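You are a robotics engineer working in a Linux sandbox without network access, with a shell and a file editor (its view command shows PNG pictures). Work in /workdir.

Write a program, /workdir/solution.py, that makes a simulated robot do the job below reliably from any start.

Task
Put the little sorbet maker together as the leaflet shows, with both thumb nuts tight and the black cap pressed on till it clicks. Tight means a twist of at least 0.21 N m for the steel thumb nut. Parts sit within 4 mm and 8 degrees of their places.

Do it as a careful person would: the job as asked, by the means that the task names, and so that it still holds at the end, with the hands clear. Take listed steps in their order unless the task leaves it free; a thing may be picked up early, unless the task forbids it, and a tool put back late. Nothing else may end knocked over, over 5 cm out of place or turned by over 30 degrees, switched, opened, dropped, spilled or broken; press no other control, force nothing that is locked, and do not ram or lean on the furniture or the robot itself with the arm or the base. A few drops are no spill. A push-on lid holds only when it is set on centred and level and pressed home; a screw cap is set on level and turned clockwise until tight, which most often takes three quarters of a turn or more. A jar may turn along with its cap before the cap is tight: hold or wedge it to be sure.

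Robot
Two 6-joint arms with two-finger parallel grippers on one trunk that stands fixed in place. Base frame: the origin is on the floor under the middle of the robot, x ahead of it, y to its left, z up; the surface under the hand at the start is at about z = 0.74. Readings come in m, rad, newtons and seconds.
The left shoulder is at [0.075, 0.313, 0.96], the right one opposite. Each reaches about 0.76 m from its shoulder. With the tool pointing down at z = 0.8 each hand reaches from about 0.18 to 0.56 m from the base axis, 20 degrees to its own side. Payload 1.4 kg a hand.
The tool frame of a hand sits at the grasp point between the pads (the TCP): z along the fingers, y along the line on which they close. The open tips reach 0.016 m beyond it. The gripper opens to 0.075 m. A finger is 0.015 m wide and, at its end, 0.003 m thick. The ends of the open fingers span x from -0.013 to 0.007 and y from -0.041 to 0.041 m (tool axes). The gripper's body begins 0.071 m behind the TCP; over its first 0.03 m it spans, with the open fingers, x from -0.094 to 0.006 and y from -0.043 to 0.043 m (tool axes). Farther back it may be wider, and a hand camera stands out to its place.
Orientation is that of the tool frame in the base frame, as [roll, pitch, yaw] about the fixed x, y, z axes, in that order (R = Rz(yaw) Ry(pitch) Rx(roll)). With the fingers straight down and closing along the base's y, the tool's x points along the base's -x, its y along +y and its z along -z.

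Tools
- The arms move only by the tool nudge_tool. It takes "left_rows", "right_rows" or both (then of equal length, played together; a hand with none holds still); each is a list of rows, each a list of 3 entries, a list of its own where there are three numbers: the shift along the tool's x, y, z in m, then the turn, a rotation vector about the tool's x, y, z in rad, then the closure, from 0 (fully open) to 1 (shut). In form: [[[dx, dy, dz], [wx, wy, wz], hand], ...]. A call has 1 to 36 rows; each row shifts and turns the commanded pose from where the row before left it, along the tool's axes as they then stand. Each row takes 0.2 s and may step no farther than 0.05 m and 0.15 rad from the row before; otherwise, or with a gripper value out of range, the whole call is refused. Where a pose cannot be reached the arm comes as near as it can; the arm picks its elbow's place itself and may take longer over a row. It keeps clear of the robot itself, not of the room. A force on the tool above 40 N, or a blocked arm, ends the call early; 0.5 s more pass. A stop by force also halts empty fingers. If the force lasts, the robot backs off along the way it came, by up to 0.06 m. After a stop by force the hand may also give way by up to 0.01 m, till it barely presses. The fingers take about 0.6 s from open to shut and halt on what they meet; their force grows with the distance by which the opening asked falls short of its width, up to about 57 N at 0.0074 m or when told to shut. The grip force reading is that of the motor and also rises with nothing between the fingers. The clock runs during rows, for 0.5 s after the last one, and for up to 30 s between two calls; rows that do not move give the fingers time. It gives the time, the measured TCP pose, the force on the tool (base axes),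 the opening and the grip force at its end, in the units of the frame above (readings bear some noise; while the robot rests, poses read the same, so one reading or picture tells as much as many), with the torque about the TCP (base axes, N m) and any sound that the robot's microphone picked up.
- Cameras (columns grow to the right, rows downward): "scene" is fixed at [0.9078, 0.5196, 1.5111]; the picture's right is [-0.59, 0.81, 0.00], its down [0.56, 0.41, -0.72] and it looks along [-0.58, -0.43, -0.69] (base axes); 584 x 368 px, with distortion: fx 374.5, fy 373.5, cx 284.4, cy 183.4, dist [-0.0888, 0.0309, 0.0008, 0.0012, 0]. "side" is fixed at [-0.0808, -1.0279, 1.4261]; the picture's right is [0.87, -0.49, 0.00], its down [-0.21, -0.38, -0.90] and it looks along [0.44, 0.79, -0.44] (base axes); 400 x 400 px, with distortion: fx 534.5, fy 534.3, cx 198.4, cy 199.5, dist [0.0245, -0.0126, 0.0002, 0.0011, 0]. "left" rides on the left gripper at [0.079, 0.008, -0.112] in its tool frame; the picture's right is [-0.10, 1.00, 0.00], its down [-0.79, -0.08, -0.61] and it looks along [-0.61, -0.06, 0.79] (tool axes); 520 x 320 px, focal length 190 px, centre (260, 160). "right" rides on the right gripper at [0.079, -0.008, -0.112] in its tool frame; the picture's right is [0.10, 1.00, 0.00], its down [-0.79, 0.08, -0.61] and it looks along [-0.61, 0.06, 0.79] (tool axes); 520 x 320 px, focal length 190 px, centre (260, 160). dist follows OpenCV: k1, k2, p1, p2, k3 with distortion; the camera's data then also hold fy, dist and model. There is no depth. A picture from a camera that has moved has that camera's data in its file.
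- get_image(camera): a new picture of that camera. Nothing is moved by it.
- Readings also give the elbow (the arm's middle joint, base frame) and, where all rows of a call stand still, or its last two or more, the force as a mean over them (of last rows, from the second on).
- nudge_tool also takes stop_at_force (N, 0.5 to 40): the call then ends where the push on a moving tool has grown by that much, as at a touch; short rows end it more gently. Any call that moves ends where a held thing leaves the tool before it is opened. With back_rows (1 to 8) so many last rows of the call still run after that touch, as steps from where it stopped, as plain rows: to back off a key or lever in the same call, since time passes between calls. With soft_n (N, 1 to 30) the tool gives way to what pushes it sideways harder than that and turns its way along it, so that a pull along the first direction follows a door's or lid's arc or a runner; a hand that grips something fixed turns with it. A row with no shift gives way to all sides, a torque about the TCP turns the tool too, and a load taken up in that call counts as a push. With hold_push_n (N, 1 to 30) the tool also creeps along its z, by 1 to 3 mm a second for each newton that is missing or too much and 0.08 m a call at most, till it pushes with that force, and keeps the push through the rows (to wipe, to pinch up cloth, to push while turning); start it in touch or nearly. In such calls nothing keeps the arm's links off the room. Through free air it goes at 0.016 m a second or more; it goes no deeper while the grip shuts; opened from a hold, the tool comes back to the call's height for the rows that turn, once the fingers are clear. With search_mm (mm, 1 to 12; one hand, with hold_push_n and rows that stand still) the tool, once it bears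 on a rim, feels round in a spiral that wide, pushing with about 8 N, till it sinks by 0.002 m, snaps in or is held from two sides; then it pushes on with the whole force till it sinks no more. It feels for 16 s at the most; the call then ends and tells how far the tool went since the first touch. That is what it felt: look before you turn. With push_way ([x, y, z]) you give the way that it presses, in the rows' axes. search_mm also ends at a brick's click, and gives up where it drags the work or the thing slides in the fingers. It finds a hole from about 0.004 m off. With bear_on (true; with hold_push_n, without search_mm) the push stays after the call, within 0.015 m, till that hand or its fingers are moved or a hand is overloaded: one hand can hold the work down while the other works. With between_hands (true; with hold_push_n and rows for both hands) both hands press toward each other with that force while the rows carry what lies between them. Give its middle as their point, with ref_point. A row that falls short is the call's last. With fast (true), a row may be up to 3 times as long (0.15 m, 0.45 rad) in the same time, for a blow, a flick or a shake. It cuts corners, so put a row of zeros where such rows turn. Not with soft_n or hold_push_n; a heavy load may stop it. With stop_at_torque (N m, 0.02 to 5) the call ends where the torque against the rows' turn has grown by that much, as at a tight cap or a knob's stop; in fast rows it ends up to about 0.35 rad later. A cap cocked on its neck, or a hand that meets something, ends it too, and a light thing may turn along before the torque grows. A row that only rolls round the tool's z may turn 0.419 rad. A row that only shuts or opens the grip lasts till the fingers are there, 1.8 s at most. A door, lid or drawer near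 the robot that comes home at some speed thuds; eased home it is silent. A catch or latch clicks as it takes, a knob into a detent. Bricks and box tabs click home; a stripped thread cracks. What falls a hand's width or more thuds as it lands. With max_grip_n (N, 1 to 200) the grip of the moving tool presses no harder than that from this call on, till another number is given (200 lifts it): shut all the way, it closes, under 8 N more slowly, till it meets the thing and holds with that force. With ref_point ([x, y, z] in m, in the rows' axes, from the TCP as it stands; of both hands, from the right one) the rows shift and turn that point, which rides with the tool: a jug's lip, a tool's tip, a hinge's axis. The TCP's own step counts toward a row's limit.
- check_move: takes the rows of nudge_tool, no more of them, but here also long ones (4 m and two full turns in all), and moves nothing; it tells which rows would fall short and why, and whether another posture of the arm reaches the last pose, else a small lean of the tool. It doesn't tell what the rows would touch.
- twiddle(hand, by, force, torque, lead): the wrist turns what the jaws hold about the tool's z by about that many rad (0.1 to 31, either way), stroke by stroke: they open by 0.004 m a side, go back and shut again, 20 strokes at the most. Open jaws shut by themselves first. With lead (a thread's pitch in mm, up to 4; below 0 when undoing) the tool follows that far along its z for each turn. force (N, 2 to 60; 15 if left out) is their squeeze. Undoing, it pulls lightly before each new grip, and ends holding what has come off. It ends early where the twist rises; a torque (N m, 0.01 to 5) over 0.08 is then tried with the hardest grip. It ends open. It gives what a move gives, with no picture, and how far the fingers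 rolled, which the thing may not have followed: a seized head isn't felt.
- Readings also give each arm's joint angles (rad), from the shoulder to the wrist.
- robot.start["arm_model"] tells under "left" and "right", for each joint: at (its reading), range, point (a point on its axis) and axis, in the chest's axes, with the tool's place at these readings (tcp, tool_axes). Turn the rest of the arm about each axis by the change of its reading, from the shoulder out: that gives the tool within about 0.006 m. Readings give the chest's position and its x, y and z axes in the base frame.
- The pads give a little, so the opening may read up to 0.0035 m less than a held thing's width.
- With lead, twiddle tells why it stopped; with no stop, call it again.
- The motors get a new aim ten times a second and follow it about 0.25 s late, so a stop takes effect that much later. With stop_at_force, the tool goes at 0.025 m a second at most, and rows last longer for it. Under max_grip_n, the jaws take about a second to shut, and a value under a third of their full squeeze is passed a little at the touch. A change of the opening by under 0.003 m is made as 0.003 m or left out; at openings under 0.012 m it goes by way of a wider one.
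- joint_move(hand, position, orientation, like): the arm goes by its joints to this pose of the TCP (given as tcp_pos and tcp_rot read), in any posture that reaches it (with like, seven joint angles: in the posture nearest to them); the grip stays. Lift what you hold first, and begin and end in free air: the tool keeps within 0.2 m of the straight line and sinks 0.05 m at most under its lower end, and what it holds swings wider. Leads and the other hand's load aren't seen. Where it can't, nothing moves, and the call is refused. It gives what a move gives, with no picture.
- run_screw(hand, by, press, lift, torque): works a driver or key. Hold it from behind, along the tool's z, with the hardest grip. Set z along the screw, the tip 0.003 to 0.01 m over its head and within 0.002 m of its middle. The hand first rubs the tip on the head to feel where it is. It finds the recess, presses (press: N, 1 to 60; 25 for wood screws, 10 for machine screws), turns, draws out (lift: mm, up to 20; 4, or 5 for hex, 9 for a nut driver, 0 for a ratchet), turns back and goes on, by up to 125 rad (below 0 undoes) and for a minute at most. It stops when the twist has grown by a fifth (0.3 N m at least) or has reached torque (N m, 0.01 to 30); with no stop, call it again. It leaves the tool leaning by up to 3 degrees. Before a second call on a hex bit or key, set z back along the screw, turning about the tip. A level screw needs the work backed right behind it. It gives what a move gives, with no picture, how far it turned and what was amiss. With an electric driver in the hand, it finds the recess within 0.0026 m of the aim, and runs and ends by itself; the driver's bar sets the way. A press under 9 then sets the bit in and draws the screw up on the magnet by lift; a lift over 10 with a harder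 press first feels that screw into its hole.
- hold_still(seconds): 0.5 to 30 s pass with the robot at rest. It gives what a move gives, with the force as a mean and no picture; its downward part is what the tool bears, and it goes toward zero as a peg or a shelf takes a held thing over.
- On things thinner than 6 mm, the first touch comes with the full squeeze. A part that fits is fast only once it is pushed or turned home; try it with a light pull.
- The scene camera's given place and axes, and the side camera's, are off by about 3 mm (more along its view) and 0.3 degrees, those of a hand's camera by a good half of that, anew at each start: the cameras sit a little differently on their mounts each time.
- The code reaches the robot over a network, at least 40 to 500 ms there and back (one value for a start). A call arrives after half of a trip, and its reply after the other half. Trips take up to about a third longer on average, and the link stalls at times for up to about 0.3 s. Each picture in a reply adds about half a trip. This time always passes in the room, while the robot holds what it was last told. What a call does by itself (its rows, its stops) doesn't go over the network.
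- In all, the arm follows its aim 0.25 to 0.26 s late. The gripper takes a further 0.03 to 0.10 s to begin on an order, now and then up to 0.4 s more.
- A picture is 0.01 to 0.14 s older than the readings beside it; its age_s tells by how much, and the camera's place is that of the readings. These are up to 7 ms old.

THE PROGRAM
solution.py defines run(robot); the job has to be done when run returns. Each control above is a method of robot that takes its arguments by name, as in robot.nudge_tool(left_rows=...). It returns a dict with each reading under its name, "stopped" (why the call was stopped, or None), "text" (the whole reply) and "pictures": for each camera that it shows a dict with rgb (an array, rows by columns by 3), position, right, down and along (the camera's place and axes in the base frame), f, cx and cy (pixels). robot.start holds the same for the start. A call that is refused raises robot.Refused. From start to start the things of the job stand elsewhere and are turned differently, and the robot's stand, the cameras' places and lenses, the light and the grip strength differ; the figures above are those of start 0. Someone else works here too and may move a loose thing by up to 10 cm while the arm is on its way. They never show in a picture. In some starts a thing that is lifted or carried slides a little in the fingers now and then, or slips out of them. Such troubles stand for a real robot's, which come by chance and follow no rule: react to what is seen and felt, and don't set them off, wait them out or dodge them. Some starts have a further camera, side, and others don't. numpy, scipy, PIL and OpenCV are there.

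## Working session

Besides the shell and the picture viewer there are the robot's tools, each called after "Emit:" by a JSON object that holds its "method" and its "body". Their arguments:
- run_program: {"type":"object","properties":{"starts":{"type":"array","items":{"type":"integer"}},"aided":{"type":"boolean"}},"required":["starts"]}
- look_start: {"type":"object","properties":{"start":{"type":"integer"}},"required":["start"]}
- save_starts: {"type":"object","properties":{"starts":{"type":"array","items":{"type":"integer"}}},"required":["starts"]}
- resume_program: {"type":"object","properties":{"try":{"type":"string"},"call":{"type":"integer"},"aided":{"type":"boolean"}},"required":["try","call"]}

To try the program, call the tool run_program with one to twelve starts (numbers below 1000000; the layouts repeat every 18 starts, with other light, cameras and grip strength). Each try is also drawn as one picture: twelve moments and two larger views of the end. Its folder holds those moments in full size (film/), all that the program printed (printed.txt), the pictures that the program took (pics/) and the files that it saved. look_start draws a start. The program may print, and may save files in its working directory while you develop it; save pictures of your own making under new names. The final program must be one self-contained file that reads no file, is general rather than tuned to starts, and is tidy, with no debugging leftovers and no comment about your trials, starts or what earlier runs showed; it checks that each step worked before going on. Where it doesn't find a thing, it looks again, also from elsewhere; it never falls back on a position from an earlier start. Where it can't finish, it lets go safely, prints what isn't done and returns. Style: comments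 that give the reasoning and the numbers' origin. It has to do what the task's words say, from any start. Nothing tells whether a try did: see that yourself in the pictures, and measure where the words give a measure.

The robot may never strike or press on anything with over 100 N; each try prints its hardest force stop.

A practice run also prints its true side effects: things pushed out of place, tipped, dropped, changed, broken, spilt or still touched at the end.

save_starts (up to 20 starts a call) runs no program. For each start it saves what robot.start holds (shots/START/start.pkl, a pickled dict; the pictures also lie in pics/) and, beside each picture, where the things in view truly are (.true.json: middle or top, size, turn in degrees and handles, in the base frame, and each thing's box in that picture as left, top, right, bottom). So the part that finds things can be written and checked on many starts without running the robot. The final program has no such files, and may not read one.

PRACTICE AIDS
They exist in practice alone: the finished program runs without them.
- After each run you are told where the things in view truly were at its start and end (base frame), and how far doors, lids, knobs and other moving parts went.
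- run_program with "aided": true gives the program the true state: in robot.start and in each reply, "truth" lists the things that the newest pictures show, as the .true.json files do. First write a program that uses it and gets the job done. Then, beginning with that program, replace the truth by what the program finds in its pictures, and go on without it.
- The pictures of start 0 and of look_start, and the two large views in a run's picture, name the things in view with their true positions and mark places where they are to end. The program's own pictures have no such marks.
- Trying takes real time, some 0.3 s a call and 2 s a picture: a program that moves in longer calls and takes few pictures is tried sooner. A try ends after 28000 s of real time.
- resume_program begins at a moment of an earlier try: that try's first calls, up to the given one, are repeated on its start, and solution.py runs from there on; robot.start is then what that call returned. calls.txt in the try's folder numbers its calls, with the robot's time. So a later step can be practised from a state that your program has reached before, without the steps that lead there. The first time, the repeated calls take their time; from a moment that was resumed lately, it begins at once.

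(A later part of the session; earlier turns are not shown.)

Emit:
{"method": "run_program", "body": {"starts": [54,56,57,58,62,65,67,69], "aided": true}}

```text
start 54: the program ran to its end; ended at 1074 s after 389 calls; force stops 0; side effects: none; picture: runs/023_start54/film.png
truly, at the start (base frame, m): little sorbet pail middle [0.402, -0.027, 0.838], turned 167.0 degrees; little cream can middle [0.459, -0.22, 0.807], turned -76.0 degrees; little dasher middle [0.48, -0.342, 0.838], turned 96.0 degrees; can lid middle [0.323, -0.235, 0.753], turned 81.0 degrees; iron bridge middle [0.517, 0.274, 0.766], turned -90.0 degrees; little crank middle [0.394, 0.426, 0.769], turned -178.0 degrees; steel thumb nut middle [0.443, 0.323, 0.757], turned 94.0 degrees; steel thumb nut middle [0.345, 0.334, 0.752], turned -86.0 degrees; shaft cap middle [0.309, 0.197, 0.75], turned 62.0 degrees; brass column middle [0.368, 0.495, 0.79], turned -90.0 degrees; roof knob middle [0.368, 0.54, 0.763], turned -90.0 degrees; feeder flower middle [0.368, 0.58, 0.763], turned -90.0 degrees; feeder flower middle [0.368, 0.625, 0.763], turned -90.0 degrees; feeder flower middle [0.368, 0.67, 0.763], turned -90.0 degrees; feeder flower middle [0.368, 0.715, 0.763], turned -90.0 degrees; feeder roof middle [0.488, 0.533, 0.757], turned -90.0 degrees
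truly, at the end (base frame, m): little sorbet pail middle [0.402, -0.028, 0.838], turned 167.0 degrees; little cream can middle [0.402, -0.027, 0.821], turned -20.0 degrees; little dasher middle [0.402, -0.026, 0.856], turned 166.0 degrees; can lid middle [0.403, -0.026, 0.895], turned 95.0 degrees; iron bridge middle [0.403, -0.027, 0.917], turned -13.0 degrees; little crank middle [0.394, 0.426, 0.769], turned -178.0 degrees; steel thumb nut middle [0.306, -0.005, 0.932], turned 140.0 degrees; steel thumb nut middle [0.288, 0.424, 0.753], turned 7.0 degrees; shaft cap middle [0.309, 0.197, 0.75], turned 62.0 degrees; brass column middle [0.368, 0.495, 0.79], turned -90.0 degrees; feeder flower middle [0.368, 0.58, 0.763], turned -90.0 degrees; roof knob middle [0.368, 0.54, 0.763], turned -90.0 degrees; feeder flower middle [0.368, 0.625, 0.763], turned -90.0 degrees; feeder flower middle [0.368, 0.67, 0.763], turned -90.0 degrees; feeder flower middle [0.368, 0.715, 0.763], turned -90.0 degrees; feeder roof middle [0.488, 0.533, 0.757], turned -90.0 degrees
== end t 1073.9 calls 389 real 1870 cpu 133 rss 383
[55]Trouble: the nut is not where it was t 671.6
[60]Stopped, as the nut is nowhere to be seen. Not done: the second nut tight; the crank on the shaft; the cap pressed on.

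start 56: the program ran to its end; ended at 1361 s after 519 calls; force stops 0; side effects: none; picture: runs/023_start56/film.png
truly, at the start (base frame, m): little sorbet pail middle [0.486, 0.09, 0.838], turned 164.0 degrees; little cream can middle [0.502, -0.145, 0.807], turned 38.0 degrees; little dasher middle [0.466, -0.273, 0.838], turned -10.0 degrees; can lid middle [0.36, -0.144, 0.753], turned -115.0 degrees; iron bridge middle [0.569, 0.331, 0.766], turned -94.0 degrees; little crank middle [0.349, 0.365, 0.769], turned -44.0 degrees; steel thumb nut middle [0.456, 0.276, 0.757], turned 142.0 degrees; steel thumb nut middle [0.51, 0.265, 0.757], turned -159.0 degrees; shaft cap middle [0.517, 0.366, 0.758], turned -71.0 degrees; brass column middle [0.418, 0.545, 0.79], turned -90.0 degrees; roof knob middle [0.418, 0.59, 0.763], turned -90.0 degrees
truly, at the end (base frame, m): little sorbet pail middle [0.487, 0.09, 0.838], turned 163.0 degrees; little cream can middle [0.487, 0.088, 0.821], turned 0.0 degrees; can lid middle [0.488, 0.088, 0.895], turned 138.0 degrees; iron bridge middle [0.487, 0.089, 0.917], turned 163.0 degrees; little crank middle [0.479, 0.056, 0.954], turned -106.0 degrees; steel thumb nut middle [0.581, 0.062, 0.932], turned 77.0 degrees; steel thumb nut middle [0.393, 0.118, 0.932], turned -44.0 degrees; shaft cap middle [0.488, 0.089, 0.953], turned 108.0 degrees; brass column middle [0.418, 0.545, 0.79], turned -90.0 degrees; roof knob middle [0.418, 0.59, 0.763], turned -90.0 degrees; feeder flower middle [0.418, 0.63, 0.763], turned -90.0 degrees; feeder flower middle [0.418, 0.675, 0.763], turned -90.0 degrees; feeder flower middle [0.418, 0.72, 0.763], turned -90.0 degrees; feeder roof middle [0.538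, 0.583, 0.757], turned -90.0 degrees
== end t 1359.8 calls 519 real 2647 cpu 114 rss 378

start 57: the program ran to its end; ended at 1427 s after 506 calls; force stops 0; side effects: none; picture: runs/023_start57/film.png
truly, at the start (base frame, m): little sorbet pail middle [0.415, -0.084, 0.838], turned -92.0 degrees; little cream can middle [0.296, -0.386, 0.807], turned -157.0 degrees; little dasher middle [0.415, -0.418, 0.838], turned -10.0 degrees; can lid middle [0.258, -0.204, 0.753], turned -15.0 degrees; iron bridge middle [0.46, 0.173, 0.766], turned -86.0 degrees; little crank middle [0.241, 0.053, 0.752], turned 131.0 degrees; steel thumb nut middle [0.332, 0.349, 0.749], turned 42.0 degrees; steel thumb nut middle [0.369, 0.189, 0.757], turned -90.0 degrees; shaft cap middle [0.275, 0.002, 0.75], turned -12.0 degrees; brass column middle [0.318, 0.395, 0.79], turned -90.0 degrees; sorbet maker leaflet middle [0.629, 0.117, 0.873], turned -90.0 degrees; jalousie leaflet middle [0.631, -0.307, 0.873], turned 90.0 degrees; roof knob middle [0.318, 0.44, 0.763], turned -90.0 degrees
truly, at the end (base frame, m): little sorbet pail middle [0.416, -0.084, 0.838], turned -93.0 degrees; little cream can middle [0.414, -0.084, 0.821], turned -82.0 degrees; can lid middle [0.416, -0.084, 0.895], turned -168.0 degrees; iron bridge middle [0.416, -0.085, 0.917], turned -94.0 degrees; little crank middle [0.382, -0.082, 0.954], turned 178.0 degrees; steel thumb nut middle [0.41, -0.182, 0.932], turned -120.0 degrees; steel thumb nut middle [0.421, 0.014, 0.932], turned -120.0 degrees; shaft cap middle [0.416, -0.084, 0.953], turned -180.0 degrees; feeder flower middle [0.318, 0.525, 0.763], turned -90.0 degrees; feeder flower middle [0.318, 0.57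, 0.763], turned -90.0 degrees; feeder flower middle [0.318, 0.48, 0.763], turned -90.0 degrees; feeder flower middle [0.318, 0.615, 0.763], turned -90.0 degrees; brass column middle [0.318, 0.395, 0.79], turned -90.0 degrees; roof knob middle [0.318, 0.44, 0.763], turned -90.0 degrees; feeder roof middle [0.438, 0.433, 0.757], turned -90.0 degrees; feeder cover middle [0.445, 0.6, 0.75], turned -90.0 degrees
== end t 1425.7 calls 506 real 2647 cpu 151 rss 377

start 58: the program ran to its end; ended at 1325 s after 475 calls; force stops 0; side effects: none; picture: runs/023_start58/film.png
truly, at the start (base frame, m): little sorbet pail middle [0.398, 0.059, 0.838], turned 106.0 degrees; little cream can middle [0.498, -0.168, 0.807], turned 70.0 degrees; little dasher middle [0.526, -0.321, 0.838], turned 83.0 degrees; can lid middle [0.371, -0.191, 0.753], turned 97.0 degrees; iron bridge middle [0.548, 0.273, 0.766], turned -89.0 degrees; little crank middle [0.469, 0.314, 0.777], turned 63.0 degrees; steel thumb nut middle [0.587, -0.007, 0.749], turned 71.0 degrees; steel thumb nut middle [0.599, 0.069, 0.749], turned -145.0 degrees; shaft cap middle [0.368, 0.218, 0.75], turned 6.0 degrees; brass column middle [0.418, 0.495, 0.79], turned -90.0 degrees
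truly, at the end (base frame, m): little sorbet pail middle [0.398, 0.059, 0.838], turned 107.0 degrees; little cream can middle [0.399, 0.06, 0.821], turned 106.0 degrees; can lid middle [0.398, 0.06, 0.895], turned -4.0 degrees; iron bridge middle [0.398, 0.061, 0.917], turned -73.0 degrees; little crank middle [0.432, 0.07, 0.954], turned 17.0 degrees; steel thumb nut middle [0.426, -0.035, 0.932], turned 39.0 degrees; steel thumb nut middle [0.37, 0.153, 0.932], turned -101.0 degrees; shaft cap middle [0.399, 0.059, 0.953], turned -5.0 degrees; brass column middle [0.418, 0.495, 0.79], turned -90.0 degrees; feeder flower middle [0.418, 0.58, 0.763], turned -90.0 degrees; roof knob middle [0.418, 0.54, 0.763], turned -90.0 degrees; feeder roof middle [0.538, 0.533, 0.757], turned -90.0 degrees
== end t 1324.2 calls 475 real 2525 cpu 134 rss 385
[43]Trouble: the left arm cannot reach where it has to go t 487.0

start 62: the program ran to its end; ended at 1110 s after 445 calls; force stops 0; side effects: none; picture: runs/023_start62/film.png
truly, at the start (base frame, m): little sorbet pail middle [0.353, 0.059, 0.838], turned -34.0 degrees; little cream can middle [0.483, -0.187, 0.807], turned -112.0 degrees; little dasher middle [0.446, -0.314, 0.838], turned 95.0 degrees; can lid middle [0.341, -0.195, 0.753], turned -2.0 degrees; iron bridge middle [0.492, 0.329, 0.765], turned -102.0 degrees; little crank middle [0.36, 0.444, 0.774], turned 179.0 degrees; steel thumb nut middle [0.293, 0.285, 0.749], turned -138.0 degrees; steel thumb nut middle [0.371, 0.497, 0.749], turned -137.0 degrees; shaft cap middle [0.393, 0.253, 0.758], turned 100.0 degrees; brass column middle [0.368, 0.545, 0.79], turned -90.0 degrees; roof knob middle [0.368, 0.59, 0.763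], turned -90.0 degrees; sorbet maker leaflet middle [0.679, 0.267, 0.873], turned -90.0 degrees; feeder flower middle [0.368, 0.63, 0.763], turned -90.0 degrees
truly, at the end (base frame, m): little sorbet pail middle [0.353, 0.059, 0.838], turned -35.0 degrees; little cream can middle [0.354, 0.06, 0.821], turned -40.0 degrees; can lid middle [0.354, 0.059, 0.895], turned 23.0 degrees; iron bridge middle [0.354, 0.059, 0.917], turned -35.0 degrees; little crank middle [0.335, 0.03, 0.954], turned -123.0 degrees; steel thumb nut middle [0.272, 0.114, 0.932], turned 71.0 degrees; steel thumb nut middle [0.434, 0.003, 0.932], turned 130.0 degrees; shaft cap middle [0.354, 0.059, 0.953], turned -86.0 degrees; brass column middle [0.368, 0.545, 0.79], turned -90.0 degrees; roof knob middle [0.368, 0.59, 0.763], turned -90.0 degrees; feeder flower middle [0.368, 0.63, 0.763], turned -90.0 degrees; feeder flower middle [0.368, 0.675, 0.763], turned -90.0 degrees; feeder flower middle [0.368, 0.72, 0.763], turned -90.0 degrees; feeder flower middle [0.368, 0.765, 0.763], turned -90.0 degrees; feeder roof middle [0.488, 0.583, 0.757], turned -90.0 degrees
== end t 1109.9 calls 445 real 2188 cpu 113 rss 373

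start 65: the program ran to its end; ended at 1392 s after 540 calls; force stops 0; side effects: none; picture: runs/023_start65/film.png
truly, at the start (base frame, m): little sorbet pail middle [0.468, 0.008, 0.838], turned 154.0 degrees; little cream can middle [0.523, -0.202, 0.807], turned -71.0 degrees; little dasher middle [0.521, -0.333, 0.838], turned -56.0 degrees; can lid middle [0.372, -0.27, 0.753], turned 55.0 degrees; iron bridge middle [0.555, 0.272, 0.766], turned -85.0 degrees; little crank middle [0.397, 0.306, 0.774], turned 120.0 degrees; steel thumb nut middle [0.346, 0.445, 0.749], turned -51.0 degrees; steel thumb nut middle [0.446, 0.205, 0.757], turned 173.0 degrees; shaft cap middle [0.348, 0.215, 0.75], turned 157.0 degrees; brass column middle [0.418, 0.495, 0.79], turned -90.0 degrees; roof knob middle [0.418, 0.54, 0.763], turned -90.0 degrees; feeder flower middle [0.418, 0.58, 0.763], turned -90.0 degrees
truly, at the end (base frame, m): little sorbet pail middle [0.468, 0.008, 0.838], turned 154.0 degrees; little cream can middle [0.467, 0.008, 0.821], turned -33.0 degrees; can lid middle [0.468, 0.009, 0.895], turned 60.0 degrees; iron bridge middle [0.467, 0.008, 0.917], turned 155.0 degrees; little crank middle [0.485, 0.038, 0.954], turned 60.0 degrees; steel thumb nut middle [0.556, -0.035, 0.932], turned 167.0 degrees; steel thumb nut middle [0.38, 0.05, 0.932], turned -42.0 degrees; shaft cap middle [0.468, 0.008, 0.952], turned -66.0 degrees; brass column middle [0.418, 0.495, 0.79], turned -90.0 degrees; feeder flower middle [0.418, 0.58, 0.763], turned -90.0 degrees; roof knob middle [0.418, 0.54, 0.763], turned -90.0 degrees; feeder flower middle [0.418, 0.625, 0.763], turned -90.0 degrees; feeder flower middle [0.418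, 0.67, 0.763], turned -90.0 degrees; feeder flower middle [0.418, 0.715, 0.763], turned -90.0 degrees; feeder roof middle [0.538, 0.533, 0.757], turned -90.0 degrees
== end t 1391.2 calls 540 real 2692 cpu 118 rss 382
Trouble: the left arm did not get where it was sent (stopped in row 5 (left hand): the held thing left the tool; the commanded pose is now the measure

start 67: the program ran to its end; ended at 872 s after 350 calls; force stops 0; side effects: none; picture: runs/023_start67/film.png
truly, at the start (base frame, m): little sorbet pail middle [0.511, -0.005, 0.838], turned -87.0 degrees; little cream can middle [0.545, -0.215, 0.807], turned -103.0 degrees; little dasher middle [0.416, -0.313, 0.838], turned 106.0 degrees; can lid middle [0.357, -0.107, 0.753], turned -170.0 degrees; iron bridge middle [0.565, 0.277, 0.766], turned -90.0 degrees; little crank middle [0.484, 0.287, 0.777], turned -64.0 degrees; steel thumb nut middle [0.381, 0.193, 0.753], turned -77.0 degrees; steel thumb nut middle [0.372, 0.04, 0.749], turned 113.0 degrees; shaft cap middle [0.496, 0.191, 0.758], turned 148.0 degrees; brass column middle [0.418, 0.495, 0.79], turned -90.0 degrees
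truly, at the end (base frame, m): little sorbet pail middle [0.511, -0.005, 0.838], turned -87.0 degrees; little cream can middle [0.512, -0.004, 0.821], turned -70.0 degrees; little dasher middle [0.511, -0.006, 0.856], turned 97.0 degrees; can lid middle [0.512, -0.006, 0.895], turned -141.0 degrees; iron bridge middle [0.511, -0.006, 0.917], turned -87.0 degrees; little crank middle [0.484, 0.287, 0.777], turned -64.0 degrees; steel thumb nut middle [0.381, 0.193, 0.753], turned -77.0 degrees; steel thumb nut middle [0.506, 0.093, 0.939], turned -26.0 degrees; shaft cap middle [0.496, 0.191, 0.758], turned 148.0 degrees; brass column middle [0.418, 0.495, 0.79], turned -90.0 degrees; feeder flower middle [0.418, 0.58, 0.763], turned -90.0 degrees; roof knob middle [0.418, 0.54, 0.763], turned -90.0 degrees; feeder flower middle [0.418, 0.625, 0.763], turned -90.0 degrees; feeder flower middle [0.418, 0.67, 0.763], turned -90.0 degrees; feeder flower middle [0.418, 0.715, 0.763], turned -90.0 degrees; feeder roof middle [0.538, 0.533, 0.757], turned -90.0 degrees
== end t 871.7 calls 350 real 1507 cpu 125 rss 375
[57]Stopped, as the nut is nowhere to be seen. Not done: the first nut tight; the second nut tight; the crank on the shaft; the cap pressed on.

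start 69: the program ran to its end; ended at 1159 s after 429 calls; force stops 0; side effects: none; picture: runs/023_start69/film.png
truly, at the start (base frame, m): little sorbet pail middle [0.478, 0.012, 0.838], turned -102.0 degrees; little cream can middle [0.579, -0.185, 0.807], turned -85.0 degrees; little dasher middle [0.569, -0.322, 0.838], turned -31.0 degrees; can lid middle [0.436, -0.215, 0.753], turned 25.0 degrees; iron bridge middle [0.561, 0.273, 0.762], turned -82.0 degrees; little crank middle [0.385, 0.252, 0.769], turned -92.0 degrees; steel thumb nut middle [0.384, 0.172, 0.749], turned 11.0 degrees; steel thumb nut middle [0.627, -0.055, 0.749], turned 151.0 degrees; shaft cap middle [0.434, 0.247, 0.75], turned -77.0 degrees; brass column middle [0.468, 0.495, 0.79], turned -90.0 degrees
truly, at the end (base frame, m): little sorbet pail middle [0.478, 0.012, 0.838], turned -102.0 degrees; little cream can middle [0.477, 0.013, 0.821], turned -28.0 degrees; little dasher middle [0.477, 0.013, 0.856], turned -111.0 degrees; can lid middle [0.478, 0.012, 0.895], turned -94.0 degrees; iron bridge middle [0.561, 0.273, 0.762], turned -82.0 degrees; little crank middle [0.385, 0.252, 0.769], turned -92.0 degrees; steel thumb nut middle [0.384, 0.172, 0.749], turned 11.0 degrees; steel thumb nut middle [0.627, -0.055, 0.749], turned 151.0 degrees; shaft cap middle [0.434, 0.247, 0.75], turned -77.0 degrees; brass column middle [0.468, 0.495, 0.79], turned -90.0 degrees; feeder flower middle [0.468, 0.58, 0.763], turned -90.0 degrees; roof knob middle [0.468, 0.54, 0.763], turned -90.0 degrees; feeder flower middle [0.468, 0.625, 0.763], turned -90.0 degrees; feeder flower middle [0.468, 0.67, 0.763], turned -90.0 degrees; feeder flower middle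 [0.468, 0.715, 0.763], turned -90.0 degrees
== end t 1158.1 calls 429 real 2323 cpu 128 rss 389
Trouble: the lid does not go in t 477.4
Trouble: the right arm was stopped in row 7 (right hand): the held thing left the tool; the commanded pose is now the measured one t 525.1
Trouble: the lid does not go in t 707.3
Trouble: the lid does not go in t 896.5
Stopped, as no way was found to take the bridge. Not done: the bridge on the studs; the first nut tight; the second nut tight; the crank on the shaft;
```

```bash
cd /workdir && wc -l src/*.py && ls runs | tail -20
```

```text
   121 src/a_math.py
    73 src/b_kin.py
   202 src/c_arm.py
   231 src/d_view.py
   215 src/e_shape.py
    87 src/f_parts.py
   246 src/g_fit.py
    67 src/h_find.py
   119 src/h_plan.py
   200 src/i_grasp.py
   301 src/j_scene.py
   736 src/k_job.py
  2598 total
019_start28
019_start30
020_start1
021_start1
022_start37
022_start41
022_start42
022_start43
022_start45
022_start46
022_start48
022_start50
023_start54
023_start56
023_start57
023_start58
023_start62
023_start65
023_start67
023_start69
```

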